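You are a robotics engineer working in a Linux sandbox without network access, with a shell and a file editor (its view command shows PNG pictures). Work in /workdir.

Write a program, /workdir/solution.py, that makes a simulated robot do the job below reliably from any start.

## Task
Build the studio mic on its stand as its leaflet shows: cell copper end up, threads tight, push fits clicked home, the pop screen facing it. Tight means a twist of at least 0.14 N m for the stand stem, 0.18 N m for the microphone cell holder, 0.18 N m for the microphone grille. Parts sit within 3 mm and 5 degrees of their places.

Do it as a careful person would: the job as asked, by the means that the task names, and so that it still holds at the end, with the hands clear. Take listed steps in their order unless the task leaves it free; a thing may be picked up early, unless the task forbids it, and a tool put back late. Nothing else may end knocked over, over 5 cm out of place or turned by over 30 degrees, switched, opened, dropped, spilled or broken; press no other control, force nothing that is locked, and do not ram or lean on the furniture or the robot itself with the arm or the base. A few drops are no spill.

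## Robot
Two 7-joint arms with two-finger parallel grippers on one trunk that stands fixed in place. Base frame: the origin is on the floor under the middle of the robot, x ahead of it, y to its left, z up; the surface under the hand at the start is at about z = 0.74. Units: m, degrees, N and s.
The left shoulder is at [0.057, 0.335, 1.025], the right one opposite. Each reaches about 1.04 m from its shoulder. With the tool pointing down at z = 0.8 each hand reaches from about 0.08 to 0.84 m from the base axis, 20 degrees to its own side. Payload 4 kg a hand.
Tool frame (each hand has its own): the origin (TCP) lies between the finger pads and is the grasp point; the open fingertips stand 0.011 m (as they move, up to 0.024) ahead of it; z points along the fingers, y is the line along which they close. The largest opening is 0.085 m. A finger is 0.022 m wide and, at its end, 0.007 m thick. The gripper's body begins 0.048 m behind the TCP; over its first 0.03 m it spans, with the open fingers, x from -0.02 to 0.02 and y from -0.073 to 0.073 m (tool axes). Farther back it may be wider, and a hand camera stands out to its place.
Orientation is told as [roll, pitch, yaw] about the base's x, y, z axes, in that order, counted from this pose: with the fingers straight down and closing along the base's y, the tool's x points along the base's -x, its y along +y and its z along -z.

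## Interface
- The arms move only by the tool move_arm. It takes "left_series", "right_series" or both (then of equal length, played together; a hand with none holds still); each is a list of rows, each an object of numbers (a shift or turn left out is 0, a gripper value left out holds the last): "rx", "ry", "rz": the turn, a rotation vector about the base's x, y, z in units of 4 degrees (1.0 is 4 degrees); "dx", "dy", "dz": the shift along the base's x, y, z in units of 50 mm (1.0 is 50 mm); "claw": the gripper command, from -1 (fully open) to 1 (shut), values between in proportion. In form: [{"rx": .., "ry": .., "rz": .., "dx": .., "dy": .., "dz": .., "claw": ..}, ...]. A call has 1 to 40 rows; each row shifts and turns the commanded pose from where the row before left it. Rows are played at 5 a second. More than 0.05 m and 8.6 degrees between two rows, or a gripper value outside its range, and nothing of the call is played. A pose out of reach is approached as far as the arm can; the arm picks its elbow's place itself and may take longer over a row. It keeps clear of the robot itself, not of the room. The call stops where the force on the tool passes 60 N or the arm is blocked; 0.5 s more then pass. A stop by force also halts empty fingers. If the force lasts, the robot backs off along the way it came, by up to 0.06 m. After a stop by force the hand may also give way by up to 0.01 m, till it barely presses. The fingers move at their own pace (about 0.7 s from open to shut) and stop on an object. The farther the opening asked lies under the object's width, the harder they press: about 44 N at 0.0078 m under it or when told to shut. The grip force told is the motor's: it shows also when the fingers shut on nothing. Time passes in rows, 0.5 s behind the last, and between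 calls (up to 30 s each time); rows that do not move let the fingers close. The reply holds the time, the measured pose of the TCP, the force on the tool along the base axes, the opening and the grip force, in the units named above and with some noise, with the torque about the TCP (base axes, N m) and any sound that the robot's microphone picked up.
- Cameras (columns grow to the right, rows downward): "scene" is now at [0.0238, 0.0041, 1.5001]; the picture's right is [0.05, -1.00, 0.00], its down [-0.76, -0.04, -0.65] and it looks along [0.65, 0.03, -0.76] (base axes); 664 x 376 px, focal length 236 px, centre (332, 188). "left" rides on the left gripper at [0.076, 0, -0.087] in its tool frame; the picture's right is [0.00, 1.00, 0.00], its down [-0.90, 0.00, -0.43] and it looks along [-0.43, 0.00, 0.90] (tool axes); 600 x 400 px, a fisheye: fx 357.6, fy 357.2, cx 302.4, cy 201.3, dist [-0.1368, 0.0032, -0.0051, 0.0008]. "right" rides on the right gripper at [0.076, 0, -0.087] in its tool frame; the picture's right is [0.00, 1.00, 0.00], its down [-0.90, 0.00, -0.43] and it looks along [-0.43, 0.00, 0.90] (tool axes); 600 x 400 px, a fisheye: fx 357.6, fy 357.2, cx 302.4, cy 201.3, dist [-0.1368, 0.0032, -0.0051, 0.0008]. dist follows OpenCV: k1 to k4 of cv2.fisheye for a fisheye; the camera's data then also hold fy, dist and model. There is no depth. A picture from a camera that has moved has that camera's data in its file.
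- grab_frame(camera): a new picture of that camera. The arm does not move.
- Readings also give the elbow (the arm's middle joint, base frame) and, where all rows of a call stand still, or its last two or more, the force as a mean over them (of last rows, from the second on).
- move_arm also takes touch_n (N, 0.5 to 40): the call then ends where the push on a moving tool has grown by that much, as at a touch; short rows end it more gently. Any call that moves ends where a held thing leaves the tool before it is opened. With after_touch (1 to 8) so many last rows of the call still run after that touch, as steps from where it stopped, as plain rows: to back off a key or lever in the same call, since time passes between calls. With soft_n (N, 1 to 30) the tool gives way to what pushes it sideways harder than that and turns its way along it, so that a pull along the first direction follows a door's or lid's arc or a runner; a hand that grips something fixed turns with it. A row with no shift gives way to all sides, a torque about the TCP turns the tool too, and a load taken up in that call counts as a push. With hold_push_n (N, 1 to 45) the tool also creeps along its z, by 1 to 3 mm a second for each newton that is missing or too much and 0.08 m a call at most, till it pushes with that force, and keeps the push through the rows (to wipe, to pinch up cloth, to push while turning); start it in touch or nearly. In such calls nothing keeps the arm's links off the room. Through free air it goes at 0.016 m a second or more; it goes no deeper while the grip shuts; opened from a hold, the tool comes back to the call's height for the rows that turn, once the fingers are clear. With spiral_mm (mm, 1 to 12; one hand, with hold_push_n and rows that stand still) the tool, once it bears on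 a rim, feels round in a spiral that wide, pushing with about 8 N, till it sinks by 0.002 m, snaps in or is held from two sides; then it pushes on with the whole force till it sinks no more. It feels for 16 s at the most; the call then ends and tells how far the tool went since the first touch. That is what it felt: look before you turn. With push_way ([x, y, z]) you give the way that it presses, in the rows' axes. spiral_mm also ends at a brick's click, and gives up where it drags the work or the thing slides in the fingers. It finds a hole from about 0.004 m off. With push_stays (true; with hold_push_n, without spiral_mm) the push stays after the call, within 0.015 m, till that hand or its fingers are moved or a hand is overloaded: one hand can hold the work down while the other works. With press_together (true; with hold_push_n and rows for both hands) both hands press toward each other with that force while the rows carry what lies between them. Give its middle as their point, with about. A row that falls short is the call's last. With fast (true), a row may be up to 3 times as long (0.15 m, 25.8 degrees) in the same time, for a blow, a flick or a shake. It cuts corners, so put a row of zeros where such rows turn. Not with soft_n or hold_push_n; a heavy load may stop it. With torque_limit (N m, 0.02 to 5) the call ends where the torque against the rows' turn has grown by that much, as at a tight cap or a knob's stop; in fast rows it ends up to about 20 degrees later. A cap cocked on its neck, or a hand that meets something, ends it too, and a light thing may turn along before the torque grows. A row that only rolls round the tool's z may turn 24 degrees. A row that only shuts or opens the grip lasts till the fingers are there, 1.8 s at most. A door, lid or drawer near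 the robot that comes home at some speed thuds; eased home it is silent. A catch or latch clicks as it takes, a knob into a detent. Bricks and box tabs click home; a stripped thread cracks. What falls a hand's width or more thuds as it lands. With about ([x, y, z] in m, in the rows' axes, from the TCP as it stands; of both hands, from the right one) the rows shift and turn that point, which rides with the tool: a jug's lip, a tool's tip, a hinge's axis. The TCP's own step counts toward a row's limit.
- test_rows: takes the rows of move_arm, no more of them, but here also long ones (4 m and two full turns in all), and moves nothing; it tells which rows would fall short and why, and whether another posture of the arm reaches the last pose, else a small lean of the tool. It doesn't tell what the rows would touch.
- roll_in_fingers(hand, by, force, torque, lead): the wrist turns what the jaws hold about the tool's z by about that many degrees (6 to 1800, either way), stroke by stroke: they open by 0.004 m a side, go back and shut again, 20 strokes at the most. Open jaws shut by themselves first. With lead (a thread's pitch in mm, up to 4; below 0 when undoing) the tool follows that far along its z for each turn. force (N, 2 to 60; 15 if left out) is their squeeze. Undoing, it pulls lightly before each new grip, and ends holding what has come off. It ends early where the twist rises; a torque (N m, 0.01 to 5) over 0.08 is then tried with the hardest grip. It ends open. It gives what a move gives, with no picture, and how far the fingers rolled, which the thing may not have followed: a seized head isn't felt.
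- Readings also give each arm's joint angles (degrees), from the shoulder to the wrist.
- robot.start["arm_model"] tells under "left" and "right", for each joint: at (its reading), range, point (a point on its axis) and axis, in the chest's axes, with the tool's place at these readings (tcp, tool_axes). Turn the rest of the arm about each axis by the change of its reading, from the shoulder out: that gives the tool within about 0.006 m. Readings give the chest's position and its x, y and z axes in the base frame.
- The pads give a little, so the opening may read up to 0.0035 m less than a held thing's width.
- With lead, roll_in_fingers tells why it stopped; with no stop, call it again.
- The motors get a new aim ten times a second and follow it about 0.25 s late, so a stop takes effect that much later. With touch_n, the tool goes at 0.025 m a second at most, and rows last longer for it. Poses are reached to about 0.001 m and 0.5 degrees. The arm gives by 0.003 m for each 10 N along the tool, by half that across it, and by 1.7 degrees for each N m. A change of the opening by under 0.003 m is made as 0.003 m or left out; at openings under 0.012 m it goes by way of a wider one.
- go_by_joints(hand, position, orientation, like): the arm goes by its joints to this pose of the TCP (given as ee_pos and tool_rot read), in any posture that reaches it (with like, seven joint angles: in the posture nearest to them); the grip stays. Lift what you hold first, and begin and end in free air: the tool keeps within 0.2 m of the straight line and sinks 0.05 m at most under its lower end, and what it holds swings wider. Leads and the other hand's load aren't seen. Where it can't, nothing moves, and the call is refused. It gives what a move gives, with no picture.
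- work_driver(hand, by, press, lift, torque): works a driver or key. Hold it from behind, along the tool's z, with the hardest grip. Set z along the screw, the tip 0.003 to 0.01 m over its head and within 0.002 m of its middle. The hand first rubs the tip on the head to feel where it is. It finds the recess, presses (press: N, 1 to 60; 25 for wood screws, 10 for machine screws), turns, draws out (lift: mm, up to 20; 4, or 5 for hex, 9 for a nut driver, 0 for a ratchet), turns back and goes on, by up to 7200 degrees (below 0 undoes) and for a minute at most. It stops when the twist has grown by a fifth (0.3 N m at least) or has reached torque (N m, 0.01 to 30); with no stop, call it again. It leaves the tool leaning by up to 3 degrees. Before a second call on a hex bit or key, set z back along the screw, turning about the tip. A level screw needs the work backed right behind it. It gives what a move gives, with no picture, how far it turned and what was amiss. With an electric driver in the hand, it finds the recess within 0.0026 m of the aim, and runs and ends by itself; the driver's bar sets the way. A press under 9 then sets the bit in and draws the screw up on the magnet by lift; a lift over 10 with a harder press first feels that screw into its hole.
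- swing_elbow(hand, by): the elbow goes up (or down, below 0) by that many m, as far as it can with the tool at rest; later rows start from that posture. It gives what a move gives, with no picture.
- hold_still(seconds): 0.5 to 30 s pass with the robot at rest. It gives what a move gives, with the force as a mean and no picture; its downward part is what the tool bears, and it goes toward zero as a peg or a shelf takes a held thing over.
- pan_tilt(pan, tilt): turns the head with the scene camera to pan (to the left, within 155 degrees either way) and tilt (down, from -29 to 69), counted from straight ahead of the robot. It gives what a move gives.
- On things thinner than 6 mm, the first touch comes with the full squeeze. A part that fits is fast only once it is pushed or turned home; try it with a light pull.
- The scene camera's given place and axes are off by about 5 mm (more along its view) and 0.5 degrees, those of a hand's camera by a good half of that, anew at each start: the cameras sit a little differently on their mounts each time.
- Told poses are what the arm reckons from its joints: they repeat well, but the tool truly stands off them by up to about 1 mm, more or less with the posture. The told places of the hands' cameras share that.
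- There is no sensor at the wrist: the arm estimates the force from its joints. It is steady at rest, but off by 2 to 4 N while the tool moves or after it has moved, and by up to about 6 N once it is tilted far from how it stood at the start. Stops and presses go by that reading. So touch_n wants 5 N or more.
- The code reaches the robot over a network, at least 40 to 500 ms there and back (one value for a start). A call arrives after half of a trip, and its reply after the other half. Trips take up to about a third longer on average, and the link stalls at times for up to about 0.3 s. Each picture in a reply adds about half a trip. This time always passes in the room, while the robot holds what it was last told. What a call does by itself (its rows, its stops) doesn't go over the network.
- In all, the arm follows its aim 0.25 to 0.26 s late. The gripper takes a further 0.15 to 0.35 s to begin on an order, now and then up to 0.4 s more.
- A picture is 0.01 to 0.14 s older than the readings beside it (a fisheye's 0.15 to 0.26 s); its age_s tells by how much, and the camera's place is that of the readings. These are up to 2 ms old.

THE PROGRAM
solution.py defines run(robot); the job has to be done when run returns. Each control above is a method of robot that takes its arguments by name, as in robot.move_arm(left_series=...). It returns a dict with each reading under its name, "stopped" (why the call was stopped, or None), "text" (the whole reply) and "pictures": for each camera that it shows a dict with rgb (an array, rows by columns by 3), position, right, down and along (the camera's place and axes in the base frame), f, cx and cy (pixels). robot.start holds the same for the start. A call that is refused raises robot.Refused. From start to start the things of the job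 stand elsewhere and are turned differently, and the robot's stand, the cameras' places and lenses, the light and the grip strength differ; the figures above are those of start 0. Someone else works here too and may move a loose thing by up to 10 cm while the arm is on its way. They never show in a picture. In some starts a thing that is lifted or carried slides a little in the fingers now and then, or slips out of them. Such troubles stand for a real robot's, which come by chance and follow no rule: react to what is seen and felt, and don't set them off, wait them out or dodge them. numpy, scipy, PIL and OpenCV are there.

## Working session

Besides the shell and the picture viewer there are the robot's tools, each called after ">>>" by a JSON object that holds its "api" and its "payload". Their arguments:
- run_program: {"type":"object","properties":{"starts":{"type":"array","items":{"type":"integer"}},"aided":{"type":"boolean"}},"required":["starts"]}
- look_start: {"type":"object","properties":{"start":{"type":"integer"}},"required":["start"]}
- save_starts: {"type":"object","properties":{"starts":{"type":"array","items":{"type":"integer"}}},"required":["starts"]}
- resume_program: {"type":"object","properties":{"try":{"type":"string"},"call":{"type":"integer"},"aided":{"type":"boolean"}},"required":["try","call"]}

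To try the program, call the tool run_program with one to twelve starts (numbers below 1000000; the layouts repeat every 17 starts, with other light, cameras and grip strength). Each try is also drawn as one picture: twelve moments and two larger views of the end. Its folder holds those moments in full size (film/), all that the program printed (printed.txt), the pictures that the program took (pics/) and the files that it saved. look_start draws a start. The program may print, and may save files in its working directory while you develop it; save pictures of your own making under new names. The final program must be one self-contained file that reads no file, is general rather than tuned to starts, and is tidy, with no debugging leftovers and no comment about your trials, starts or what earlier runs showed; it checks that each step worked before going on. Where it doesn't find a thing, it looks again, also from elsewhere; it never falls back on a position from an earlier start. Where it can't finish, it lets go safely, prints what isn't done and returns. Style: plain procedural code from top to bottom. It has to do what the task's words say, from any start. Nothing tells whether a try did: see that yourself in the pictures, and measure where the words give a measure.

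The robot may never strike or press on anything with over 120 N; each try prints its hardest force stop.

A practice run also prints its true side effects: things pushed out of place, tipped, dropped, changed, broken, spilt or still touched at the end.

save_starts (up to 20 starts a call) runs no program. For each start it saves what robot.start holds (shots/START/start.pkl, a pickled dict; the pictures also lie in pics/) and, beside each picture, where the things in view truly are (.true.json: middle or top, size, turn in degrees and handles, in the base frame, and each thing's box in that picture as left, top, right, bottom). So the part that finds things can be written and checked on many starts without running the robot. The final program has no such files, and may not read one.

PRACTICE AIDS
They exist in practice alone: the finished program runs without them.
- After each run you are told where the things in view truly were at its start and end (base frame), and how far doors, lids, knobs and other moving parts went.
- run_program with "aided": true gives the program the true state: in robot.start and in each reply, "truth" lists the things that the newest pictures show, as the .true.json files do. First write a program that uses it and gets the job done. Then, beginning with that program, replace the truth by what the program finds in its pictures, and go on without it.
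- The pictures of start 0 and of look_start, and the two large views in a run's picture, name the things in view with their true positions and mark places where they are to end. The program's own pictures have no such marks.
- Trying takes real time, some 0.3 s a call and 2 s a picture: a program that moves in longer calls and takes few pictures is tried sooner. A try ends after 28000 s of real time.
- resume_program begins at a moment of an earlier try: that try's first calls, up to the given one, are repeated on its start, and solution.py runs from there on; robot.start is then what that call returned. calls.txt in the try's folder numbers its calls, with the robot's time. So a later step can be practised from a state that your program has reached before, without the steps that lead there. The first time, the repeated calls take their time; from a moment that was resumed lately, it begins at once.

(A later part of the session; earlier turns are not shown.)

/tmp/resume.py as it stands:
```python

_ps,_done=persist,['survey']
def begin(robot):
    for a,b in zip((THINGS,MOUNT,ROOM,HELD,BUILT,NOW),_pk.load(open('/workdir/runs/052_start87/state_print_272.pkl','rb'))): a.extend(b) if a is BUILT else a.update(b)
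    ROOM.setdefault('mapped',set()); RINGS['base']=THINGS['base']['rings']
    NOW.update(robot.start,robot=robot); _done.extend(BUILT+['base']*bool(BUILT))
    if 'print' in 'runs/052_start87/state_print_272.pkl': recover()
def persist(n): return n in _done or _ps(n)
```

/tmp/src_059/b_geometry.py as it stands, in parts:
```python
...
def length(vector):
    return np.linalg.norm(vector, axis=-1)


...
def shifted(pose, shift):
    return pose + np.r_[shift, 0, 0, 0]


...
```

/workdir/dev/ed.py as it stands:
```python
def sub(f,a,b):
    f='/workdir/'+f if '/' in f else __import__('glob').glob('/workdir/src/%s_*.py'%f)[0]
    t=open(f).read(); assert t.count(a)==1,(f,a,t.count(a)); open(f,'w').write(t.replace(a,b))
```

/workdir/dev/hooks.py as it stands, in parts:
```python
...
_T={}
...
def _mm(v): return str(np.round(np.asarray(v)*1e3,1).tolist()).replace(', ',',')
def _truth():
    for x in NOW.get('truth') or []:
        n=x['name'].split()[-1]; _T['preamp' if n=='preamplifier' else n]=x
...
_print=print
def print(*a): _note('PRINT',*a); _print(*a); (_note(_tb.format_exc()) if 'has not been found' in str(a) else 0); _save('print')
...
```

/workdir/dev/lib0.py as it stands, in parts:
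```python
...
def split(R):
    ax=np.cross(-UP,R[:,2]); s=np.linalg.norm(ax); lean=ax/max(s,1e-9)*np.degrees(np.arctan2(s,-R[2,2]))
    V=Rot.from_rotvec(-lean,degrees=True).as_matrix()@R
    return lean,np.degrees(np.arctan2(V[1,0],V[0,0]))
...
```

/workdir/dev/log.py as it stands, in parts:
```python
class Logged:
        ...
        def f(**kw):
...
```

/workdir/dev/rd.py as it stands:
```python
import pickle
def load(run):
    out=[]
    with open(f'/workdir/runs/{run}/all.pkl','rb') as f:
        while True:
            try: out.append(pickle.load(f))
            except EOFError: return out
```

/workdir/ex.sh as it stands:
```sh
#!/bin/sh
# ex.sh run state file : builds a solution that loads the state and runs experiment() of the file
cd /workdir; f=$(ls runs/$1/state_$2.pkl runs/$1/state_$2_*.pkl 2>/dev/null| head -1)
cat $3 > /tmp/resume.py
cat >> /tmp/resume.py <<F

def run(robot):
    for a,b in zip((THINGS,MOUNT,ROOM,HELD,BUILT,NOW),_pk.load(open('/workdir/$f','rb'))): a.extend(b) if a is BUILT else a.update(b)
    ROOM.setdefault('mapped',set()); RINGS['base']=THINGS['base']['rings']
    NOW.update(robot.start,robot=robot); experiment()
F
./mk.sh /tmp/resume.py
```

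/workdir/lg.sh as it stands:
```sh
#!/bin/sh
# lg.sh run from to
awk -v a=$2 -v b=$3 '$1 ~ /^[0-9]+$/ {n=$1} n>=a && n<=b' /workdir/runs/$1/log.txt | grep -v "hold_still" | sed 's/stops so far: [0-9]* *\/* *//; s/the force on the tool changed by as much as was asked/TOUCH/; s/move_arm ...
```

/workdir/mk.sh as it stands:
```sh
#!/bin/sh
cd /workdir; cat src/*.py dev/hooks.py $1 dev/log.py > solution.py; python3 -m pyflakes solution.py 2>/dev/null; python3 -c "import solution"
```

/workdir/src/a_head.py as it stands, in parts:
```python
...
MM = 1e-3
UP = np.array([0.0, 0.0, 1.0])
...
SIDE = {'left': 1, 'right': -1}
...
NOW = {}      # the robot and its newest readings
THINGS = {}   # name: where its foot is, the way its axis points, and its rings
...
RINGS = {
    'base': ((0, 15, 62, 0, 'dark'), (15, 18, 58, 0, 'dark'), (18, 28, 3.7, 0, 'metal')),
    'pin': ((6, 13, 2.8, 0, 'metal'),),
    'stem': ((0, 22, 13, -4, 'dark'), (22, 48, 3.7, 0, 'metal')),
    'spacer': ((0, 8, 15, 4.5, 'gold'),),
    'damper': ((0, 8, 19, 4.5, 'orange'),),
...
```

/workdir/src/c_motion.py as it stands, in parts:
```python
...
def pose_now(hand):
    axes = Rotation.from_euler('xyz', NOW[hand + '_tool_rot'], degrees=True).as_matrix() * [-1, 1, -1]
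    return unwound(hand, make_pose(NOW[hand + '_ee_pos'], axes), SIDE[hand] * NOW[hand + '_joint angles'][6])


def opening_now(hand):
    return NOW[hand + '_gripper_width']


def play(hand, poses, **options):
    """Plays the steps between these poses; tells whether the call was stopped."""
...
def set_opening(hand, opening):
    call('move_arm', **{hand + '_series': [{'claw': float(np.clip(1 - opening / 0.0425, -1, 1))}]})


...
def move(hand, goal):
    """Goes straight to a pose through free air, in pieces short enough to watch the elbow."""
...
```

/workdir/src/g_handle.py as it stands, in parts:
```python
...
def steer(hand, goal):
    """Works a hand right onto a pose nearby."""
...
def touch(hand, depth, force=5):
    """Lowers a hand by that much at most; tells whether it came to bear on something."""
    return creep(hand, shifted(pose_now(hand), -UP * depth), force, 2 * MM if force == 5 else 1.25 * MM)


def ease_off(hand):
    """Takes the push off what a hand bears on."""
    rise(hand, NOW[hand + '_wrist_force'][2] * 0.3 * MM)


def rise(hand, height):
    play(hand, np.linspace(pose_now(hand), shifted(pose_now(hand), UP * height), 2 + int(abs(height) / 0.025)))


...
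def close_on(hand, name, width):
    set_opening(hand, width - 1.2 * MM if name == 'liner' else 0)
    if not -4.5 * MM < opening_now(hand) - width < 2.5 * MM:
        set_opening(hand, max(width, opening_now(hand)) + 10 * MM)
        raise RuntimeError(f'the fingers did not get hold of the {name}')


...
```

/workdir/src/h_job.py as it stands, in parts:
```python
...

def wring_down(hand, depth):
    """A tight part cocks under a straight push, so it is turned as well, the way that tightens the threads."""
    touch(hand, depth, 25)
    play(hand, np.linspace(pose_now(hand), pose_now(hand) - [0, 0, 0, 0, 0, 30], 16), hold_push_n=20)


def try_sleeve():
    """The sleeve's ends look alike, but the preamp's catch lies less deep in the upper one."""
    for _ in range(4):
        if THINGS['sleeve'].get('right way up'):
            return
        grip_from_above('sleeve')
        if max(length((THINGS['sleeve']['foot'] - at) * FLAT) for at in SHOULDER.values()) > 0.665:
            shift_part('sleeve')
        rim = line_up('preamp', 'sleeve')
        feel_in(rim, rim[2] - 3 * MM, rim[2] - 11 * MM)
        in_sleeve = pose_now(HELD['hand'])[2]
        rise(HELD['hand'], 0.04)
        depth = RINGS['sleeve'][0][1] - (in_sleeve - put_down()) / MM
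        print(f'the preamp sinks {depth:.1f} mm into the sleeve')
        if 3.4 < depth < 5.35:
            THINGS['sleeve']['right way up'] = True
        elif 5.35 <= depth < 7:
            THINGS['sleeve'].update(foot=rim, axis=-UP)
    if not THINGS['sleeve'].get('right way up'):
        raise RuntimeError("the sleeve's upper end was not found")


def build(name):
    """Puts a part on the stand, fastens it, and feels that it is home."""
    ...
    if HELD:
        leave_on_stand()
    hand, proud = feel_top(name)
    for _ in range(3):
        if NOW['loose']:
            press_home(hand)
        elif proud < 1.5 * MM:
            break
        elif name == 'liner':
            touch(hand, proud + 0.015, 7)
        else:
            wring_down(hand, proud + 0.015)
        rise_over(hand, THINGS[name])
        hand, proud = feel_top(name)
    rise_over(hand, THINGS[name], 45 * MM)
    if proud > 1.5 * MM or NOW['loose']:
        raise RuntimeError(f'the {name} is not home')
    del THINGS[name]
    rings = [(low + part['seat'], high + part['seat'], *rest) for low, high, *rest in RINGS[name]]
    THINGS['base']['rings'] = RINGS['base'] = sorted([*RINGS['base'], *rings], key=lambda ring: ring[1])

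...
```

```bash
cd /workdir && cat > f.sh <<'EOF'
#!/bin/sh
/workdir/lg.sh $1 $2 $3 400 | sed 's/ q\[[^]]*\]//; s/ ey[-0-9.]*//; s/stopped in row/row/; s/(left hand)//; s/(right hand)//' | cut -c1-${4:-170}
EOF
chmod +x f.sh; cat > dev/tt.py <<'EOF'
import sys, numpy as np
from rd import load
run,a,b,*names=sys.argv[1:]
for n,name,kw,r,p in load(run):
    if int(a)<=n<=int(b):
        print(n,*[f"{k}{np.round(np.array(x['centre'])*1e3).astype(int).tolist()}t{x['tilt']}y{x['yaw']:.0f}".replace(' ','') for k in names for x in r.get('truth') or [] if k in x['name'].split()[-1]])
EOF
./f.sh 063_start123 502 510; ./f.sh 063_start123 625 641; cd dev; python3 tt.py 063_start123 629 641 ring preamp sleeve; cd ..; echo; ./f.sh 063_start120 728 755; cd dev;  python3 tt.py 063_start120 728 755 ring preamp sleeve
```

```text
502 1063.8 left=5 touch_n=5 p[0.6062,0.0115,0.9298] r[-0.2,-0.1,149.9] F[0.6,-0.5,-0.1] Mz0.03 w0.0163 | row 4 : TOUCH
# top preamp -0.5 LOOSE
503 1066.7 left=40 touch_n=14 p[0.6061,0.0116,0.9298] r[-0.2,0.1,149.9] F[0.9,0.1,2.0] Mz-0.16 w0.0163 | row 10 : TOUCH
504 1070.0 left=40 touch_n=18 p[0.6062,0.0115,0.9297] r[-0.2,0.1,149.9] F[0.8,-0.8,0.5] Mz0.0 w0.0163 | row 13 : TOUCH
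505 1073.8 left=40 touch_n=24 p[0.6063,0.0114,0.9297] r[-0.2,0.0,149.9] F[2.0,-0.3,-0.7] Mz-0.08 w0.0163 | row 16 : TOUCH
506 1078.7 left=40 touch_n=30 p[0.6062,0.0116,0.9284] r[0.0,0.1,149.9] F[-0.1,0.6,-0.8] Mz-0.01 w0.0163 | heard: snap / row 20 : TOUCH
507 1079.6 left=1 p[0.6056,0.0117,0.9453] r[0.0,0.2,149.9] F[1.7,0.0,-3.1] Mz-0.16 w0.0163
508 1080.6 left=1 p[0.6057,0.0117,0.945] r[0.0,0.2,149.9] F[1.7,0.1,-2.8] Mz-0.17 w0.0163
509 1083.5 left=12 touch_n=5 p[0.6059,0.012,0.9285] r[0.0,0.2,149.9] F[1.7,0.8,0.1] Mz0.07 w0.0163 | row 11 : TOUCH
510 1085.1 left=4 touch_n=5 p[0.6059,0.012,0.9285] r[0.0,0.2,149.9] F[1.4,0.8,0.0] Mz-0.06 w0.0163 | row 4 : TOUCH
# top preamp -1.8 
625 1276.1 right=24 touch_n=5 p[0.6058,0.0122,0.9266] r[0.3,-0.1,-148.0] F[0.9,-1.2,1.0] Mz0.06 w0.0424 | row 16 : TOUCH
# in ring [-0.2,-0.4,163.2]
# SEATED
627  grab_frame camera=right
#  sag ring -0.6 ref [0.0,0.1,23.4] true [-0.4,-0.9,0.2] tilt0.0
628 1279.2 right=1 p[0.6057,0.013,0.9266] r[0.3,-0.1,-148.0] F[0.7,-1.3,0.0] Mz-0.01 w0.0572
629 1280.3 right=2 p[0.6055,0.0126,0.9609] r[0.3,0.0,-148.0] F[1.6,-0.9,0.6] Mz-0.06 w0.0572
630 1281.7 right=1 p[0.6057,0.0123,0.9608] r[0.3,-0.1,-148.0] F[1.7,-0.7,1.1] Mz-0.07 w0.0372
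631 1286.0 right=26 touch_n=5 p[0.6061,0.0129,0.9343] r[0.3,-0.1,-148.0] F[2.2,-1.5,1.7] Mz0.1 w0.0372 | row 18 : TOUCH
632 1287.6 right=13 touch_n=5 p[0.6062,0.0131,0.9343] r[0.3,-0.1,-148.0] F[1.3,-1.5,0.9] Mz0.07 w0.0372 | row 4 : TOUCH
# top ring 15.7 
633 1293.9 right=25 touch_n=25 p[0.6058,0.0141,0.9184] r[0.9,0.7,-148.1] F[-2.6,-2.1,17.5] Mz-0.02 w0.0388
634 1295.5 right=15 hold_push_n=20 p[0.6068,0.0143,0.9187] r[0.8,0.8,-153.0] F[-1.7,1.0,7.2] Mz-0.03 w0.038 | row 4 : the held thing left the tool
635 1297.2 right=2 p[0.6085,0.0115,0.9559] r[0.7,0.5,-153.4] F[0.4,-1.0,-0.7] Mz0.09 w0.0372 | heard: pop
636 1298.2 right=1 p[0.6088,0.0116,0.9616] r[0.7,0.5,-153.4] F[0.9,-0.8,0.8] Mz-0.02 w0.0372
637 1299.1 right=1 p[0.6085,0.0118,0.9611] r[0.7,0.5,-153.4] F[0.9,-0.8,0.8] Mz-0.01 w0.0372
638 1302.5 right=26 touch_n=5 p[0.6084,0.0121,0.9409] r[0.6,0.4,-153.4] F[1.4,-0.3,0.9] Mz0.13 w0.0372 | row 13 : TOUCH
639 1304.2 right=16 touch_n=5 p[0.6088,0.0126,0.9386] r[0.4,0.7,-153.4] F[1.7,-0.4,1.7] Mz0.12 w0.0372 | row 5 : TOUCH
# top ring 20.0 LOOSE
640 1307.2 right=40 touch_n=14 p[0.6074,0.0127,0.9381] r[0.4,0.7,-153.2] F[0.1,-0.3,2.3] Mz0.01 w0.0372 | row 11 : TOUCH
641 1310.9 right=40 touch_n=18 p[0.6071,0.0156,0.9363] r[-0.7,1.1,-152.9] F[0.4,-1.9,1.7] Mz0.03 w0.0372 | row 15 : TOUCH
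629 ring[606,13,907]t0y158 preamp[605,12,893]t0y142 sleeve[605,12,847]t0y-110
630 ring[606,13,907]t0y158 preamp[605,12,893]t0y142 sleeve[605,12,847]t0y-110
631 ring[606,13,907]t1y158 preamp[605,12,893]t0y142 sleeve[605,12,847]t0y-110
632 ring[606,13,907]t1y158 preamp[605,12,893]t0y142 sleeve[605,12,847]t0y-110
633 ring[606,12,894]t8y158 preamp[606,12,893]t0y142 sleeve[606,12,847]t0y-110
634 ring[606,12,894]t8y154 preamp[606,12,893]t0y139 sleeve[605,12,847]t0y-112
635 ring[599,16,897]t42y151 preamp[600,16,896]t49y129 sleeve[606,11,847]t0y-112
636 ring[599,16,897]t42y151 preamp[600,16,896]t49y129 sleeve[606,11,847]t0y-112
637 ring[599,16,897]t42y151 preamp[600,16,896]t49y129 sleeve[606,11,847]t0y-112
638 ring[595,20,898]t57y155 preamp[595,19,898]t64y124 sleeve[606,11,847]t0y-112
639 ring[593,21,898]t61y158 preamp[594,20,898]t68y123 sleeve[606,11,847]t0y-112
640 ring[593,21,898]t63y158 preamp[594,20,898]t71y120 sleeve[606,11,847]t0y-112
641 ring[592,22,898]t66y162 preamp[593,22,898]t75y119 sleeve[606,11,847]t0y-112

728 1304.0 left=30 touch_n=5 p[0.6116,0.0185,0.9268] r[0.3,0.4,150.5] F[-0.4,-0.9,0.6] Mz0.04 w0.0372 | row 24 : TOUCH
729 1305.4 left=9 touch_n=5 p[0.6116,0.0185,0.9267] r[0.0,0.5,150.5] F[-0.6,-0.3,1.8] Mz0.12 w0.0372 | row 4 : TOUCH
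# top ring 8.1 
730 1306.4 left=2 p[0.6119,0.0191,0.967] r[0.1,0.7,150.5] F[-0.5,0.8,0.6] Mz0.07 w0.0369
731 1307.3 left=1 p[0.6119,0.0189,0.9602] r[0.1,-0.1,150.5] F[0.1,0.5,0.3] Mz-0.02 w0.0369
732 1308.1 left=1 p[0.6118,0.0191,0.9618] r[0.1,-0.1,150.5] F[-0.6,0.4,0.1] Mz0.03 w0.0369
733 1308.9 left=1 p[0.6118,0.0191,0.9616] r[0.1,-0.1,150.5] F[-0.6,0.6,0.0] Mz0.03 w0.0369
734 1313.4 left=26 touch_n=5 p[0.6114,0.0186,0.9267] r[0.1,-0.2,150.5] F[-0.2,-0.3,1.9] Mz0.01 w0.0372 | row 20 : TOUCH
735 1314.7 left=9 touch_n=5 p[0.6117,0.0185,0.9265] r[0.1,-0.1,150.5] F[-0.8,-0.1,0.7] Mz0.0 w0.0372 | row 4 : TOUCH
# top ring 7.9 
736 1319.1 left=19 touch_n=25 p[0.6112,0.0172,0.9255] r[-0.9,0.0,150.7] F[-1.0,-0.7,3.1] Mz0.04 w0.0353 | row 19 : TOUCH
737 1322.6 left=15 hold_push_n=20 p[0.6115,0.0181,0.9217] r[-1.0,-0.2,121.0] F[-8.8,2.4,21.2] Mz-0.02 w0.0372
738 1323.6 left=2 p[0.6117,0.0192,0.9448] r[-0.2,-0.7,120.6] F[-0.2,1.0,-0.2] Mz0.04 w0.038 | row 2 : the held thing left the tool
739 1324.4 left=1 p[0.6119,0.0189,0.9611] r[-0.2,-0.6,120.5] F[-0.6,0.6,-0.8] Mz0.13 w0.0372
740 1325.2 left=1 p[0.6119,0.019,0.9613] r[-0.2,-0.6,120.6] F[-0.7,0.6,-0.6] Mz0.13 w0.0372
741 1330.0 left=26 touch_n=5 p[0.6113,0.0187,0.9223] r[-0.3,-0.6,120.5] F[-1.1,1.2,1.3] Mz0.13 w0.0372 | row 22 : TOUCH
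742 1331.4 left=7 touch_n=5 p[0.6112,0.0187,0.9222] r[-0.4,-0.5,120.6] F[-1.4,1.5,0.9] Mz0.15 w0.0372 | row 4 : TOUCH
# top ring 3.6 
743 1335.0 left=15 touch_n=25 p[0.6116,0.0185,0.9212] r[-1.4,-0.1,120.7] F[-8.2,3.5,22.4] Mz0.14 w0.0372
744 1337.8 left=15 hold_push_n=20 p[0.6176,0.0194,0.9197] r[-2.2,-0.7,101.6] F[0.7,0.5,3.9] Mz0.1 w0.0376 | heard: pop / row 12 : the held thing left the tool
745 1338.7 left=2 p[0.6165,0.0199,0.9582] r[-1.6,-0.8,101.5] F[-1.1,1.8,0.4] Mz0.06 w0.0372
746 1340.5 left=5 p[0.6126,0.0186,0.9609] r[-0.2,0.3,135.8] F[-1.2,1.8,0.6] Mz0.14 w0.0372
747 1341.3 left=1 p[0.6111,0.0196,0.9608] r[0.2,0.0,135.7] F[-0.5,0.6,0.1] Mz0.07 w0.0372
748 1342.0 left=1 p[0.6111,0.0195,0.9607] r[0.2,0.0,135.7] F[-0.3,0.6,0.1] Mz0.07 w0.0372
749 1342.8 left=1 p[0.6114,0.0182,0.9605] r[0.2,0.0,135.7] F[0.0,1.1,0.0] Mz0.08 w0.0372
750 1343.6 left=1 p[0.6126,0.0188,0.9614] r[0.2,0.0,135.7] F[-0.7,1.4,-0.2] Mz0.13 w0.0372
751 1344.3 left=1 p[0.6115,0.0184,0.9614] r[0.2,0.0,135.7] F[-0.3,1.4,-0.4] Mz0.1 w0.0372
752 1345.1 left=1 p[0.6115,0.0185,0.9614] r[0.2,0.0,135.7] F[-0.2,1.4,-0.4] Mz0.1 w0.0372
753 1349.8 left=26 touch_n=5 p[0.6122,0.0199,0.9262] r[0.0,0.0,135.8] F[0.3,1.0,1.0] Mz0.05 w0.0372 | row 21 : TOUCH
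754 1351.1 left=9 touch_n=5 p[0.6124,0.0196,0.9261] r[-0.1,0.0,135.8] F[-0.2,0.9,1.4] Mz0.12 w0.0372 | row 4 : TOUCH
# top ring 7.5 LOOSE
755 1354.1 left=40 touch_n=14 p[0.6137,0.021,0.9245] r[-0.8,0.0,135.9] F[0.1,1.8,2.0] Mz0.04 w0.0372 | row 12 : TOUCH
728 ring[613,20,906]t21y-77 preamp[611,18,893]t0y144 sleeve[611,18,847]t0y-46
729 ring[613,20,906]t21y-77 preamp[611,18,893]t0y144 sleeve[611,18,847]t0y-46
730 ring[612,20,906]t21y-77 preamp[611,18,893]t0y144 sleeve[611,18,847]t0y-46
731 ring[612,20,906]t21y-77 preamp[611,18,893]t0y144 sleeve[611,18,847]t0y-46
732 ring[612,20,906]t21y-77 preamp[611,18,893]t0y144 sleeve[611,18,847]t0y-46
733 ring[612,20,906]t21y-77 preamp[611,18,893]t0y144 sleeve[611,18,847]t0y-46
734 ring[613,20,906]t21y-77 preamp[611,18,893]t0y144 sleeve[611,18,847]t0y-46
735 ring[613,20,906]t21y-77 preamp[611,18,893]t0y144 sleeve[611,18,847]t0y-46
736 ring[613,20,905]t22y-77 preamp[611,18,893]t0y144 sleeve[611,18,847]t0y-46
737 ring[613,19,903]t23y-95 preamp[612,18,893]t0y132 sleeve[611,18,847]t0y-51
738 ring[613,19,903]t23y-95 preamp[611,18,893]t0y132 sleeve[611,18,847]t0y-51
739 ring[613,19,903]t23y-95 preamp[611,18,893]t0y132 sleeve[611,18,847]t0y-51
740 ring[613,19,903]t23y-95 preamp[611,18,893]t0y132 sleeve[611,18,847]t0y-51
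741 ring[613,19,903]t23y-95 preamp[611,18,893]t0y132 sleeve[611,18,847]t0y-51
742 ring[613,19,903]t23y-95 preamp[611,18,893]t0y132 sleeve[611,18,847]t0y-51
743 ring[613,19,902]t23y-95 preamp[612,18,893]t0y132 sleeve[611,18,847]t0y-51
744 ring[619,22,906]t34y-106 preamp[615,21,897]t12y118 sleeve[612,20,847]t0y-56
745 ring[614,21,904]t23y-108 preamp[612,20,895]t0y120 sleeve[612,20,847]t0y-56
746 ring[614,21,904]t23y-108 preamp[612,20,895]t0y120 sleeve[612,20,847]t0y-56
747 ring[614,21,904]t23y-108 preamp[612,20,895]t0y120 sleeve[612,20,847]t0y-56
748 ring[614,21,904]t23y-108 preamp[612,20,895]t0y120 sleeve[612,20,847]t0y-56
749 ring[614,21,904]t23y-108 preamp[612,20,895]t0y120 sleeve[612,20,847]t0y-56
750 ring[614,21,904]t23y-108 preamp[612,20,895]t0y120 sleeve[612,20,847]t0y-56
751 ring[614,21,904]t23y-108 preamp[612,20,895]t0y120 sleeve[612,20,847]t0y-56
752 ring[614,21,904]t23y-108 preamp[612,20,895]t0y120 sleeve[612,20,847]t0y-56
753 ring[615,22,904]t24y-108 preamp[612,21,895]t3y120 sleeve[612,20,847]t0y-56
754 ring[614,22,904]t24y-109 preamp[612,21,895]t2y119 sleeve[612,20,847]t0y-56
755 ring[615,24,905]t27y-110 preamp[613,22,896]t7y119 sleeve[612,20,847]t0y-56
```

```bash
cd /workdir && for d in runs/*/; do [ -f $d/notes.txt ] || continue; l=$(egrep "in ring|top ring|lineup ring|PRINT ring" $d/notes.txt | sed 's/^[0-9]* [0-9]* //; s/lineup ring relerr /e/; s/ crown.*//; s/in ring .*,/in /; s/top ring /t/; s/PRINT ring: the ring//' | cut -c1-22 | head -9 | tr '\n' ' '); [ -n "$l" ] && echo "$(basename $d | sed s/_start/_/) $l"; done | tail -48
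```

```text
036_26 e[0.8,0.4]  does not go on e[0.8,1.1] PRINT ring: the right  e[0.9,0.7] PRINT ring: the right  e[-1.1,1.3]  does not go on e[0.1,0.8] 
036_42 PRINT ring: it slipped e[0.3,-0.5]  does not go on e[0.5,0.6]  does not go on PRINT ring: it slipped e[0.1,-0.7]  does not go on PRINT ring: it slipped 
037_26 e[0.4,0.7] in 163.2] t15.2  t-1.2  
038_56 e[0.4,0.6] in 162.7] t15.1  t-1.4  
038_62 e[0.4,0.2] in 162.3] t13.6  t-1.7  
038_66 e[1.1,0.5] in 163.0] t14.7  t-1.2  
039_51 e[0.6,-0.1] in 163.3] t14.1  t-2.2  
039_53 e[0.5,-0.4] in 163.3] t15.2  t14.9   is not home t15.0  t15.1  t15.0   is not home 
039_54 e[1.1,-0.0] in 163.3] t15.9  t15.6   is not home t15.5  t8.2   is not home t8.3  
043_52 e[0.3,-0.0] in 162.2] t14.0  t-1.5  
043_55 e[1.1,-0.8] in 163.1] t14.7  t-1.7  
043_57 e[-0.1,-0.8] in 163.3] t15.2  PRINT ring: it slipped t-1.2  t-1.2  
043_58 e[0.5,-0.4] in 163.3] t15.8  PRINT ring: it slipped t-0.7  t-0.7  
044_59 e[0.7,0.4] in 162.0] t14.0  t-1.2  
044_61 e[0.2,-0.6] in 163.0] t14.7  PRINT ring: it slipped t-1.6  t-1.4  
044_63 e[-0.2,0.3] in 162.7] t13.6  PRINT ring: it slipped t-2.8  t-2.6  
044_64 e[1.1,-0.3] in 162.8] t14.5  PRINT ring: it slipped t-1.4  t-1.3  
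044_65 e[-0.0,0.6] in 163.0] t14.7  t-1.6  
044_67 e[0.1,-0.3] in 162.9] t14.7  t-1.3  
052_99 PRINT ring: dropped e[0.6,-0.4] in 163.1] t14.8  t5.9  t4.7  t0.8  
056_99 t14.8  t-1.7  
059_102 e[-0.3,0.7] in 163.1] t15.2  t-1.2  
059_104 e[0.5,-0.7] in 162.1] t14.4  t-1.3  
059_105 e[0.5,-0.4] in 163.2] t14.7  t-1.6  
059_107 e[0.5,-0.5] in 163.0] t15.6  t-0.8  
059_110 e[0.3,-0.2] in 162.9] t14.7  t-1.4  
059_113 e[-0.1,1.2] in 162.6] t14.5  t-1.6  
061_120 e[0.4,0.4] in 163.5] t15.6  t-0.9  
061_123 e[-0.1,0.3] in 163.3] t15.2  t-1.5  
063_120 PRINT ring: it slipped t8.1  t7.9  t3.6  t7.5 LOOSE t30.9 LOOSE  is not home t29.0 LOOSE  is not where it was 
063_123 e[0.9,1.5] in 163.2] t15.7  t20.0 LOOSE  is neither to be seen  is neither to be seen  is neither to be seen  is neither to be seen  is neither to be seen 
063_131 e[0.0,-0.4] in 163.0] t15.1  t-1.5  
```

```bash
cd /workdir && cat > /tmp/e1.py <<'EOF'
def show(tag,hand='right'):
    _truth(); f=lambda k:'%s%st%s'%(k[0],np.round(np.array(_T[k]['centre'])*1e3).astype(int).tolist(),_T[k]['tilt'])
    _print(tag,_mm(pose_now(hand)[:3]),NOW[hand+'_wrist_force'],'Mz',NOW[hand+'_moment'][2],'w%.1f'%(opening_now(hand)*1e3),f('ring'),f('preamp'),(NOW['stopped'] or '')[:14],re.findall('heard:.*',NOW['text']) or '')
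EOF
cat /tmp/e1.py - > /tmp/e2.py <<'EOF'
def experiment():
    h='right'; show('start')
    for i in range(14):
        rise(h,-2*MM); show('down')
        if NOW[h+'_wrist_force'][2]>32: break
EOF
./ex.sh 063_start123 ring /tmp/e2.py; for s in 059_start102 059_start113 063_start131; do n=$(grep -m1 "top ring" runs/$s/notes.txt | cut -d' ' -f1); ./f.sh $s $n $((n+3)) 150 | grep -v '^#'; (cd dev; python3 tt.py $s $n $((n+3)) ring preamp); done
```

```text
645 1415.3 right=12 touch_n=5 p[0.5498,0.0941,0.9338] r[0.1,0.2,-139.5] F[-1.2,-2.2,1.2] Mz-0.09 w0.0374 | row 3 : TOUCH
646 1421.1 right=25 touch_n=25 p[0.5513,0.0947,0.9174] r[0.1,0.6,-139.4] F[-3.1,-6.0,17.4] Mz-0.09 w0.0347
647 1424.9 right=15 hold_push_n=20 p[0.5537,0.0941,0.9173] r[-0.4,0.8,-168.9] F[0.0,-4.7,19.2] Mz-0.07 w0.0347
648 1426.1 right=2 p[0.5505,0.0937,0.9438] r[-0.5,0.2,-169.4] F[0.2,-1.2,-0.5] Mz-0.18 w0.0371 | row 2 : the held thing left the tool
645 ring[550,95,907]t0y37 preamp[550,94,893]t0y7
646 ring[550,95,890]t0y37 preamp[550,94,893]t0y7
647 ring[550,95,890]t0y16 preamp[550,94,893]t0y-14
648 ring[550,95,890]t0y16 preamp[550,94,893]t0y-14
892 1830.7 right=12 touch_n=5 p[0.6052,-0.0068,0.9331] r[0.0,-0.1,-149.0] F[-0.5,-0.7,0.1] Mz0.04 w0.0372 | row 3 : TOUCH
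893 1836.3 right=24 touch_n=25 p[0.6053,-0.0072,0.9168] r[0.1,0.3,-149.0] F[-5.7,-4.9,15.9] Mz0.06 w0.038
894 1840.2 right=15 hold_push_n=20 p[0.6077,-0.0071,0.9172] r[-0.3,0.8,-179.2] F[-1.9,-4.5,20.0] Mz0.07 w0.0348
895 1841.5 right=2 p[0.6048,-0.0074,0.9408] r[-0.1,-0.1,-179.2] F[0.0,-2.1,-0.9] Mz-0.08 w0.0372 | row 2 : the held thing left the tool
892 ring[606,-7,906]t1y129 preamp[605,-8,893]t0y-139
893 ring[606,-7,890]t0y129 preamp[606,-7,893]t0y-139
894 ring[606,-7,890]t0y106 preamp[605,-8,893]t0y-162
895 ring[606,-8,890]t0y106 preamp[605,-8,893]t0y-162
970 1864.1 left=12 touch_n=5 p[0.6089,-0.0071,0.9337] r[-0.2,0.2,148.3] F[-0.3,0.8,1.8] Mz0.08 w0.0367 | row 4 : TOUCH
971 1868.7 left=25 touch_n=25 p[0.6094,-0.0061,0.9339] r[-0.5,0.5,148.5] F[-0.9,1.8,3.4] Mz0.04 w0.0331 | row 19 : TOUCH
972 1872.5 left=15 hold_push_n=20 p[0.6092,-0.0085,0.9171] r[-0.2,0.3,118.6] F[-2.9,0.8,18.4] Mz0.07 w0.0352
973 1874.2 left=2 p[0.6086,-0.007,0.9471] r[-0.5,0.1,118.1] F[-0.3,1.2,-0.7] Mz0.01 w0.0372
970 ring[608,-7,907]t0y129 preamp[608,-6,894]t0y157
971 ring[608,-7,906]t2y129 preamp[608,-6,894]t0y157
972 ring[608,-6,890]t0y109 preamp[608,-6,893]t0y149
973 ring[608,-6,891]t0y109 preamp[608,-6,894]t0y149
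```

>>> {"api": "resume_program", "payload": {"try": "063_start123", "call": 627, "aided": true}}

```text
start 123: the program ran to its end; ended at 1291 s after 14 calls; force stops 0; side effects: mc band is still touched; mc band does not stay where it was left; picture: runs/064_start123/film.png
truly, at the start (base frame, m): microphone stand base middle [0.637, 0.02, 0.755], turned -90.0 degrees; brass spacer middle [0.508, 0.235, 0.744], turned -144.0 degrees; orange rubber damper middle [0.537, -0.155, 0.744], turned -88.0 degrees; copper-topped cell middle [0.442, -0.011, 0.765], turned -128.0 degrees; red trim ring middle [0.679, 0.294, 0.744], turned -179.0 degrees; yellow foam liner middle [0.366, -0.115, 0.754], turned -102.0 degrees; stand stem middle [0.726, -0.088, 0.753], turned -154.0 degrees; microphone cell holder middle [0.409, 0.075, 0.761], turned -103.0 degrees; blue microphone sleeve middle [0.495, 0.13, 0.761], turned -28.0 degrees; microphone preamplifier middle [0.499, 0.028, 0.759], turned 126.0 degrees; microphone capsule middle [0.489, -0.089, 0.751], turned 103.0 degrees; microphone grille middle [0.617, -0.119, 0.763], turned 21.0 degrees; pop screen middle [0.649, 0.203, 0.855], turned -98.0 degrees; brass thumb nut middle [0.595, -0.463, 0.895], turned -90.0 degrees; peg board middle [0.646, 0.178, 0.754], turned -98.0 degrees
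truly, at the end (base frame, m): microphone stand base middle [0.605, 0.012, 0.755], turned -90.0 degrees; brass spacer middle [0.606, 0.012, 0.784], turned -126.0 degrees; orange rubber damper middle [0.606, 0.013, 0.792], turned -76.0 degrees; copper-topped cell middle [0.606, 0.013, 0.846], turned -135.0 degrees; red trim ring middle [0.606, 0.013, 0.9], turned 156.0 degrees; yellow foam liner middle [0.366, -0.115, 0.754], turned -102.0 degrees; microphone cell holder middle [0.605, 0.012, 0.826], turned 44.0 degrees; blue microphone sleeve middle [0.606, 0.012, 0.847], turned -110.0 degrees; microphone preamplifier middle [0.606, 0.012, 0.893], turned 142.0 degrees; microphone capsule middle [0.606, 0.012, 0.916], turned 107.0 degrees; microphone grille middle [0.617, -0.119, 0.763], turned 21.0 degrees; pop screen middle [0.649, 0.203, 0.855], turned -98.0 degrees; peg board middle [0.646, 0.178, 0.754], turned -98.0 degrees; microphone leaflet middle [0.876, 0.02, 0.873], turned -90.0 degrees; orange tray middle [0.677, -0.35, 0.754], turned -90.0 degrees
start [605.6,12.3,926.4] [0.7, -1.3, 0.6] Mz 0.06 w42.4 r[606, 13, 907]t0 p[605, 12, 893]t0  
down [605.7,12.5,926.4] [0.3, -2.2, 3.7] Mz 0.07 w42.4 r[606, 13, 907]t1 p[605, 12, 893]t0  
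down [605.7,12.3,926.4] [-0.4, -1.9, 6.0] Mz 0.07 w42.4 r[606, 13, 907]t0 p[605, 12, 893]t0  
down [605.8,12.3,926.4] [-1.0, -2.2, 8.7] Mz 0.06 w42.4 r[606, 13, 907]t0 p[606, 12, 893]t0  
down [605.9,12.3,926.4] [-1.9, -2.8, 11.2] Mz 0.04 w42.4 r[606, 13, 907]t1 p[606, 12, 893]t0  
down [606.0,12.3,926.3] [-2.8, -3.4, 13.7] Mz 0.05 w42.4 r[606, 13, 907]t1 p[606, 12, 893]t0  
down [606.1,12.3,925.9] [-3.2, -3.6, 15.9] Mz 0.06 w42.4 r[606, 13, 907]t2 p[606, 12, 893]t0  
down [606.4,12.3,924.6] [-3.1, -3.7, 16.2] Mz 0.07 w42.4 r[606, 13, 906]t5 p[606, 12, 893]t0  
down [606.3,12.4,921.6] [-1.1, -4.2, 14.4] Mz 0.04 w42.4 r[606, 13, 903]t10 p[606, 12, 893]t0  
down [606.5,12.3,920.9] [-3.6, -5.1, 16.1] Mz 0.05 w42.4 r[606, 13, 902]t11 p[606, 12, 893]t0  
down [606.2,12.3,919.3] [-1.9, -5.0, 16.2] Mz 0.05 w42.4 r[606, 13, 900]t11 p[606, 12, 893]t0  
down [606.1,12.1,918.5] [-3.8, -5.7, 18.6] Mz 0.04 w42.4 r[606, 13, 900]t12 p[606, 12, 893]t0  
down [606.1,12.1,918.4] [-5.0, -6.4, 21.1] Mz 0.05 w42.4 r[606, 13, 900]t12 p[606, 12, 893]t0  
down [606.1,12.1,918.2] [-6.2, -7.3, 23.7] Mz 0.07 w42.4 r[606, 13, 900]t12 p[606, 12, 893]t0  
down [606.0,12.0,917.8] [-7.0, -7.8, 25.4] Mz 0.1 w42.4 r[606, 13, 900]t11 p[606, 12, 893]t0
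```

```bash
cd /workdir && cat /tmp/e1.py - > /tmp/e2.py <<'EOF'
def experiment():
    h='right'; show('start')
    for i in range(6):
        z=pose_now(h)[2]
        for k in range(14):
            rise(h,-2*MM)
            if NOW[h+'_wrist_force'][2]>26 or pose_now(h)[2]<z-2.5*MM: break
        show('pushed')
        ease_off(h); set_opening(h,0.052)
        move(h,pose_now(h)+[0,0,0,0,0,90*(-1)**i]); set_opening(h,0); show('regrip')
EOF
./ex.sh 063_start123 ring /tmp/e2.py
```

```text
(no output)
```

>>> {"api": "resume_program", "payload": {"try": "063_start123", "call": 627, "aided": true}}

```text
start 123: the program ran to its end; ended at 1387 s after 88 calls; force stops 0; side effects: mc band is still touched; picture: runs/065_start123/film.png
truly, at the start (base frame, m): microphone stand base middle [0.637, 0.02, 0.755], turned -90.0 degrees; brass spacer middle [0.508, 0.235, 0.744], turned -144.0 degrees; orange rubber damper middle [0.537, -0.155, 0.744], turned -88.0 degrees; copper-topped cell middle [0.442, -0.011, 0.765], turned -128.0 degrees; red trim ring middle [0.679, 0.294, 0.744], turned -179.0 degrees; yellow foam liner middle [0.366, -0.115, 0.754], turned -102.0 degrees; stand stem middle [0.726, -0.088, 0.753], turned -154.0 degrees; microphone cell holder middle [0.409, 0.075, 0.761], turned -103.0 degrees; blue microphone sleeve middle [0.495, 0.13, 0.761], turned -28.0 degrees; microphone preamplifier middle [0.499, 0.028, 0.759], turned 126.0 degrees; microphone capsule middle [0.489, -0.089, 0.751], turned 103.0 degrees; microphone grille middle [0.617, -0.119, 0.763], turned 21.0 degrees; pop screen middle [0.649, 0.203, 0.855], turned -98.0 degrees; brass thumb nut middle [0.595, -0.463, 0.895], turned -90.0 degrees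; peg board middle [0.646, 0.178, 0.754], turned -98.0 degrees
truly, at the end (base frame, m): microphone stand base middle [0.605, 0.012, 0.755], turned -90.0 degrees; red trim ring middle [0.606, 0.013, 0.89], turned 157.0 degrees; yellow foam liner middle [0.366, -0.115, 0.754], turned -102.0 degrees; stand stem middle [0.605, 0.012, 0.782], turned 33.0 degrees; microphone cell holder middle [0.605, 0.012, 0.826], turned 44.0 degrees; blue microphone sleeve middle [0.605, 0.012, 0.847], turned -110.0 degrees; microphone preamplifier middle [0.605, 0.012, 0.893], turned 142.0 degrees; microphone capsule middle [0.605, 0.012, 0.916], turned 107.0 degrees; microphone grille middle [0.617, -0.119, 0.763], turned 21.0 degrees; pop screen middle [0.649, 0.203, 0.855], turned -98.0 degrees; peg board middle [0.646, 0.178, 0.754], turned -98.0 degrees; microphone leaflet middle [0.876, 0.02, 0.873], turned -90.0 degrees; orange tray middle [0.677, -0.35, 0.754], turned -90.0 degrees
start [605.7,12.5,926.6] [0.7, -1.3, 0.6] Mz 0.06 w42.4 r[606, 13, 907]t0 p[605, 12, 893]t0  
pushed [606.1,12.0,919.2] [-2.3, -3.6, 14.9] Mz 0.14 w42.4 r[606, 13, 901]t9 p[606, 12, 893]t0  
regrip [605.9,12.3,919.8] [1.1, -1.4, -0.1] Mz 0.18 w42.8 r[606, 13, 900]t9 p[605, 12, 893]t0  
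pushed [605.7,12.1,917.2] [-6.6, -5.5, 20.9] Mz 0.25 w42.8 r[606, 13, 898]t9 p[606, 12, 893]t0  
regrip [606.0,12.4,917.4] [0.7, -0.8, 0.4] Mz 0.08 w42.4 r[605, 12, 898]t9 p[605, 12, 893]t0  
pushed [606.4,12.2,911.2] [-5.2, -4.8, 18.3] Mz 0.29 w42.4 r[606, 12, 892]t4 p[606, 12, 893]t0  
regrip [605.4,11.6,911.3] [-2.0, -1.9, 1.5] Mz 0.06 w42.8 r[606, 12, 892]t4 p[606, 12, 893]t0  
pushed [606.0,11.9,909.1] [-9.7, -6.7, 26.8] Mz 0.1 w42.4 r[606, 13, 891]t1 p[606, 12, 893]t0  
regrip [606.2,12.2,909.4] [1.5, -1.9, 4.2] Mz -0.02 w42.0 r[606, 13, 891]t1 p[605, 12, 893]t0  
pushed [606.5,12.3,908.7] [-6.1, -6.7, 28.3] Mz 0.0 w42.0 r[606, 13, 890]t0 p[606, 12, 893]t0  
regrip [605.8,12.1,909.4] [-4.2, -3.9, 4.3] Mz 0.11 w42.4 r[606, 13, 890]t0 p[606, 12, 893]t0  
pushed [605.9,12.2,909.4] [-10.1, -7.8, 27.4] Mz 0.11 w42.4 r[606, 13, 890]t0 p[606, 12, 893]t0  
regrip [605.6,11.7,909.8] [-0.1, -2.0, 1.5] Mz 0.17 w42.0 r[606, 13, 890]t0 p[605, 12, 893]t0
```

```bash
cd /workdir && cat /tmp/e1.py - > /tmp/e2.py <<'EOF'
def experiment():
    h='right'; show('start')
    for f in (6,8,10,12,14,17,20):
        play(h, np.linspace(pose_now(h), pose_now(h) - [0, 0, 0, 0, 0, 20], 9), hold_push_n=f); show('twist %d'%f)
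EOF
./ex.sh 063_start123 ring /tmp/e2.py
```

```text
(no output)
```

>>> {"api": "resume_program", "payload": {"try": "063_start123", "call": 627, "aided": true}}

```text
start 123: the program ran to its end; ended at 1294 s after 7 calls; force stops 0; side effects: mc band is still touched; picture: runs/066_start123/film.png
truly, at the start (base frame, m): microphone stand base middle [0.637, 0.02, 0.755], turned -90.0 degrees; brass spacer middle [0.508, 0.235, 0.744], turned -144.0 degrees; orange rubber damper middle [0.537, -0.155, 0.744], turned -88.0 degrees; copper-topped cell middle [0.442, -0.011, 0.765], turned -128.0 degrees; red trim ring middle [0.679, 0.294, 0.744], turned -179.0 degrees; yellow foam liner middle [0.366, -0.115, 0.754], turned -102.0 degrees; stand stem middle [0.726, -0.088, 0.753], turned -154.0 degrees; microphone cell holder middle [0.409, 0.075, 0.761], turned -103.0 degrees; blue microphone sleeve middle [0.495, 0.13, 0.761], turned -28.0 degrees; microphone preamplifier middle [0.499, 0.028, 0.759], turned 126.0 degrees; microphone capsule middle [0.489, -0.089, 0.751], turned 103.0 degrees; microphone grille middle [0.617, -0.119, 0.763], turned 21.0 degrees; pop screen middle [0.649, 0.203, 0.855], turned -98.0 degrees; brass thumb nut middle [0.595, -0.463, 0.895], turned -90.0 degrees; peg board middle [0.646, 0.178, 0.754], turned -98.0 degrees
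truly, at the end (base frame, m): microphone stand base middle [0.605, 0.012, 0.755], turned -90.0 degrees; red trim ring middle [0.606, 0.012, 0.89], turned 18.0 degrees; yellow foam liner middle [0.366, -0.115, 0.754], turned -102.0 degrees; stand stem middle [0.605, 0.012, 0.782], turned 33.0 degrees; microphone cell holder middle [0.605, 0.012, 0.826], turned 43.0 degrees; blue microphone sleeve middle [0.605, 0.012, 0.847], turned -134.0 degrees; microphone preamplifier middle [0.606, 0.012, 0.893], turned 65.0 degrees; microphone capsule middle [0.606, 0.012, 0.916], turned 30.0 degrees; microphone grille middle [0.617, -0.119, 0.763], turned 21.0 degrees; pop screen middle [0.649, 0.203, 0.855], turned -98.0 degrees; peg board middle [0.646, 0.178, 0.754], turned -98.0 degrees; microphone leaflet middle [0.876, 0.02, 0.873], turned -90.0 degrees; orange tray middle [0.677, -0.35, 0.754], turned -90.0 degrees
start [605.7,12.5,926.6] [0.7, -1.3, 0.6] Mz 0.06 w42.4 r[606, 13, 907]t0 p[605, 12, 893]t0  
twist 6 [606.0,12.2,925.4] [-1.3, -4.7, 6.7] Mz 0.1 w42.4 r[606, 13, 906]t0 p[605, 12, 893]t0  
twist 8 [606.1,12.0,923.9] [-2.1, -4.7, 7.8] Mz 0.11 w42.4 r[606, 13, 904]t0 p[606, 12, 893]t0  
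twist 10 [605.8,12.2,921.3] [-1.5, -4.7, 8.2] Mz 0.2 w42.4 r[606, 13, 902]t0 p[605, 12, 893]t0  
twist 12 [606.1,12.2,917.0] [-1.2, -4.2, 9.3] Mz 0.24 w42.4 r[606, 13, 897]t0 p[605, 12, 893]t0  
twist 14 [606.3,12.2,910.0] [-3.1, -5.5, 10.4] Mz 0.34 w42.4 r[606, 13, 891]t0 p[605, 12, 893]t0  
twist 17 [606.4,11.9,909.9] [-3.2, -4.1, 16.5] Mz 0.25 w42.4 r[606, 12, 890]t0 p[606, 12, 893]t0  
twist 20 [606.5,12.0,909.6] [-3.2, -4.6, 19.5] Mz 0.25 w42.4 r[606, 12, 890]t0 p[606, 12, 893]t0
```

```bash
cd /workdir && cat runs/0[3456]*/notes.txt | awk '$3=="top" && $4!="ring" && $5>1.5 && $6!="LOOSE" {print $4,$5}' | sort | tr '\n' ';'; PYTHONPATH=dev python3 - <<'EOF'
from ed import sub
s=open('src/h_job.py').read()
a=s.index('def wring_down'); b=s.index('def try_sleeve')
s=s[:a]+'''def wring_ring_down(hand, proud):
    """The tight ring cocks under a straight push, so it is turned down, the way that tightens the threads."""
    width, pose = 2 * RINGS['ring'][0][2] * MM, shifted(pose_now(hand), -UP * 7 * MM)
    home = pose[2] - proud
    set_opening(hand, width + 12 * MM)
    for force in (6, 8, 10, 12, 14, 16, 18, 21, 24, 28):
        steer(hand, pose)
        close_on(hand, 'ring', width)
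        play(hand, np.linspace(pose, pose - [0, 0, 0, 0, 0, 30], 13), hold_push_n=force)
        sunk, pose[2] = pose[2] - pose_now(hand)[2], pose_now(hand)[2]
        ease_off(hand)
        set_opening(hand, width + 12 * MM)
        if sunk < 0.7 * MM and pose[2] < home + MM:
            return


'''+s[b:]
open('src/h_job.py','w').write(s)
sub('h','''        elif name == 'liner':
            touch(hand, proud + 0.015, 7)
        else:
            wring_down(hand, proud + 0.015)
''','''        elif name == 'ring':
            wring_ring_down(hand, proud)
        else:
            touch(hand, proud + 0.015, 7 if name == 'liner' else 25)
''')
EOF
cat /tmp/e1.py - > /tmp/e2.py <<'EOF'
_pl=play
def play(h,p,**k):
    r=_pl(h,p,**k)
    if 'hold_push_n' in k: show('twist %d'%k['hold_push_n'],h)
    return r
def experiment():
    THINGS.pop('ring',None)
    if NOW['right_grip_force']>5: set_opening('right',0.057)
    h=min(SIDE,key=lambda h:length(pose_now(h)[:2]-THINGS['base']['foot'][:2]))
    rise(h,0.961-pose_now(h)[2]); NOW['haven']={}
    try: build('ring')
    finally: show('end',h)
EOF
./ex.sh 063_start120 ring /tmp/e2.py
```

```text
damper 1.7;damper 2.3;damper 2.3;damper 2.4;damper 2.5;damper 2.5;damper 2.6;damper 2.6;spacer 1.8;stem 2.3;stem 2.8;stem 2.8;stem 2.8;stem 2.9;stem 3.0;stem 3.0;
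```

```bash
cd /workdir && grep -c wring_ring_down solution.py; tail -c 1500 /tmp/resume.py | head -12; for f in runs/0[3456]*/notes.txt; do awk -v f=$(echo $f | cut -d/ -f2) '$3=="top" && $4!="ring" && $5>1.5 && $6!="LOOSE" {print f,$4,$5}' $f; done | tr '\n' ';'
```

```text
2
def show(tag,hand='right'):
    _truth(); f=lambda k:'%s%st%s'%(k[0],np.round(np.array(_T[k]['centre'])*1e3).astype(int).tolist(),_T[k]['tilt'])
    _print(tag,_mm(pose_now(hand)[:3]),NOW[hand+'_wrist_force'],'Mz',NOW[hand+'_moment'][2],'w%.1f'%(opening_now(hand)*1e3),f('ring'),f('preamp'),(NOW['stopped'] or '')[:14],re.findall('heard:.*',NOW['text']) or '')
_pl=play
def play(h,p,**k):
    r=_pl(h,p,**k)
    if 'hold_push_n' in k: show('twist %d'%k['hold_push_n'],h)
    return r
def experiment():
    THINGS.pop('ring',None)
    if NOW['right_grip_force']>5: set_opening('right',0.057)
    h=min(SIDE,key=lambda h:length(pose_now(h)[:2]-THINGS['base']['foot'][:2]))
035_start26 stem 2.3;035_start26 stem 2.8;035_start26 stem 2.8;035_start26 stem 3.0;035_start26 stem 2.9;035_start26 stem 3.0;035_start42 spacer 1.8;035_start42 damper 2.3;035_start42 damper 2.5;035_start42 damper 2.6;035_start42 damper 2.5;035_start42 damper 2.3;035_start42 damper 2.4;035_start42 damper 2.6;036_start26 damper 1.7;051_start68 stem 2.8;
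```

>>> {"api": "resume_program", "payload": {"try": "063_start120", "call": 729, "aided": true}}

```text
start 120: the program crashed; ended at 1386 s after 60 calls; force stops 0; side effects: none; picture: runs/067_start120/film.png
truly, at the start (base frame, m): microphone stand base middle [0.696, 0.018, 0.755], turned -175.0 degrees; brass spacer middle [0.508, 0.121, 0.744], turned 94.0 degrees; orange rubber damper middle [0.499, -0.036, 0.744], turned 42.0 degrees; copper-topped cell middle [0.445, 0.071, 0.765], turned 93.0 degrees; red trim ring middle [0.575, 0.335, 0.744], turned -94.0 degrees; yellow foam liner middle [0.473, 0.203, 0.754], turned -74.0 degrees; stand stem middle [0.71, -0.096, 0.753], turned 138.0 degrees; microphone cell holder middle [0.699, -0.175, 0.761], turned -176.0 degrees; blue microphone sleeve middle [0.44, -0.144, 0.761], turned 70.0 degrees; microphone preamplifier middle [0.674, 0.251, 0.759], turned 159.0 degrees; microphone capsule middle [0.584, 0.012, 0.751], turned 110.0 degrees; microphone grille middle [0.38, 0.013, 0.763], turned -143.0 degrees; pop screen middle [0.594, 0.215, 0.855], turned -86.0 degrees; brass thumb nut middle [0.595, -0.463, 0.895], turned -90.0 degrees
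truly, at the end (base frame, m): microphone stand base middle [0.611, 0.018, 0.755], turned -165.0 degrees; brass spacer middle [0.612, 0.018, 0.784], turned 82.0 degrees; orange rubber damper middle [0.612, 0.018, 0.792], turned 42.0 degrees; copper-topped cell middle [0.612, 0.018, 0.846], turned 92.0 degrees; red trim ring middle [0.611, 0.017, 0.902], turned 135.0 degrees; yellow foam liner middle [0.473, 0.203, 0.754], turned -74.0 degrees; stand stem middle [0.611, 0.018, 0.782], turned -59.0 degrees; microphone cell holder middle [0.611, 0.018, 0.826], turned 14.0 degrees; blue microphone sleeve middle [0.611, 0.018, 0.847], turned -87.0 degrees; microphone preamplifier middle [0.611, 0.018, 0.893], turned 29.0 degrees; microphone capsule middle [0.611, 0.018, 0.916], turned 25.0 degrees; microphone grille middle [0.38, 0.013, 0.763], turned -143.0 degrees; pop screen middle [0.594, 0.215, 0.855], turned -86.0 degrees; peg board middle [0.596, 0.19, 0.754], turned -86.0 degrees; microphone leaflet middle [0.876, 0.02, 0.873], turned -90.0 degrees; brass thumb nut middle [0.595, -0.463, 0.895], turned -90.0 degrees
twist 6 [613.5,18.8,917.8] [0.5, 4.1, 6.3] Mz 0.15 w42.6 r[613, 19, 904]t22 p[611, 18, 893]t0  
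twist 8 [613.1,18.6,917.3] [-1.3, 5.2, 7.5] Mz 0.21 w42.9 r[613, 18, 902]t22 p[611, 18, 893]t0  
twist 10 [612.4,18.5,918.6] [-3.5, 3.1, 10.1] Mz 0.12 w43.7 r[613, 17, 902]t21 p[611, 18, 893]t0  
twist 12 [612.0,18.0,915.0] [-4.6, 2.9, 10.4] Mz 0.14 w42.9 r[612, 17, 902]t20 p[611, 18, 893]t0  
twist 14 [610.9,18.2,915.2] [-4.8, 4.3, 12.5] Mz 0.17 w43.3 r[611, 17, 902]t19 p[611, 18, 893]t0  
end [611.6,17.8,908.6] [-0.7, 0.0, -0.1] Mz 0.02 w55.5 r[611, 17, 902]t19 p[611, 18, 893]t0  
Traceback (most recent call last):
  File "solution.py", line 1816, in run
    def run(robot): _run(Logged(robot))
                    ~~~~^^^^^^^^^^^^^^^
  File "solution.py", line 1792, in run
    NOW.update(robot.start,robot=robot); experiment()
                                         ~~~~~~~~~~^^
  File "solution.py", line 1786, in experiment
    try: build('ring')
         ~~~~~^^^^^^^^
  File "solution.py", line 1501, in build
    wring_ring_down(hand, proud)
    ~~~~~~~~~~~~~~~^^^^^^^^^^^^^
  File "solution.py", line 1449, in wring_ring_down
    steer(hand, pose)
    ~~~~~^^^^^^^^^^^^
  File "solution.py", line 1102, in steer
    move(hand, goal)
    ~~~~^^^^^^^^^^^^
  File "solution.py", line 258, in move
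    raise RuntimeError(f'the {hand} hand fell short of its aim')
RuntimeError: the left hand fell short of its aim
```

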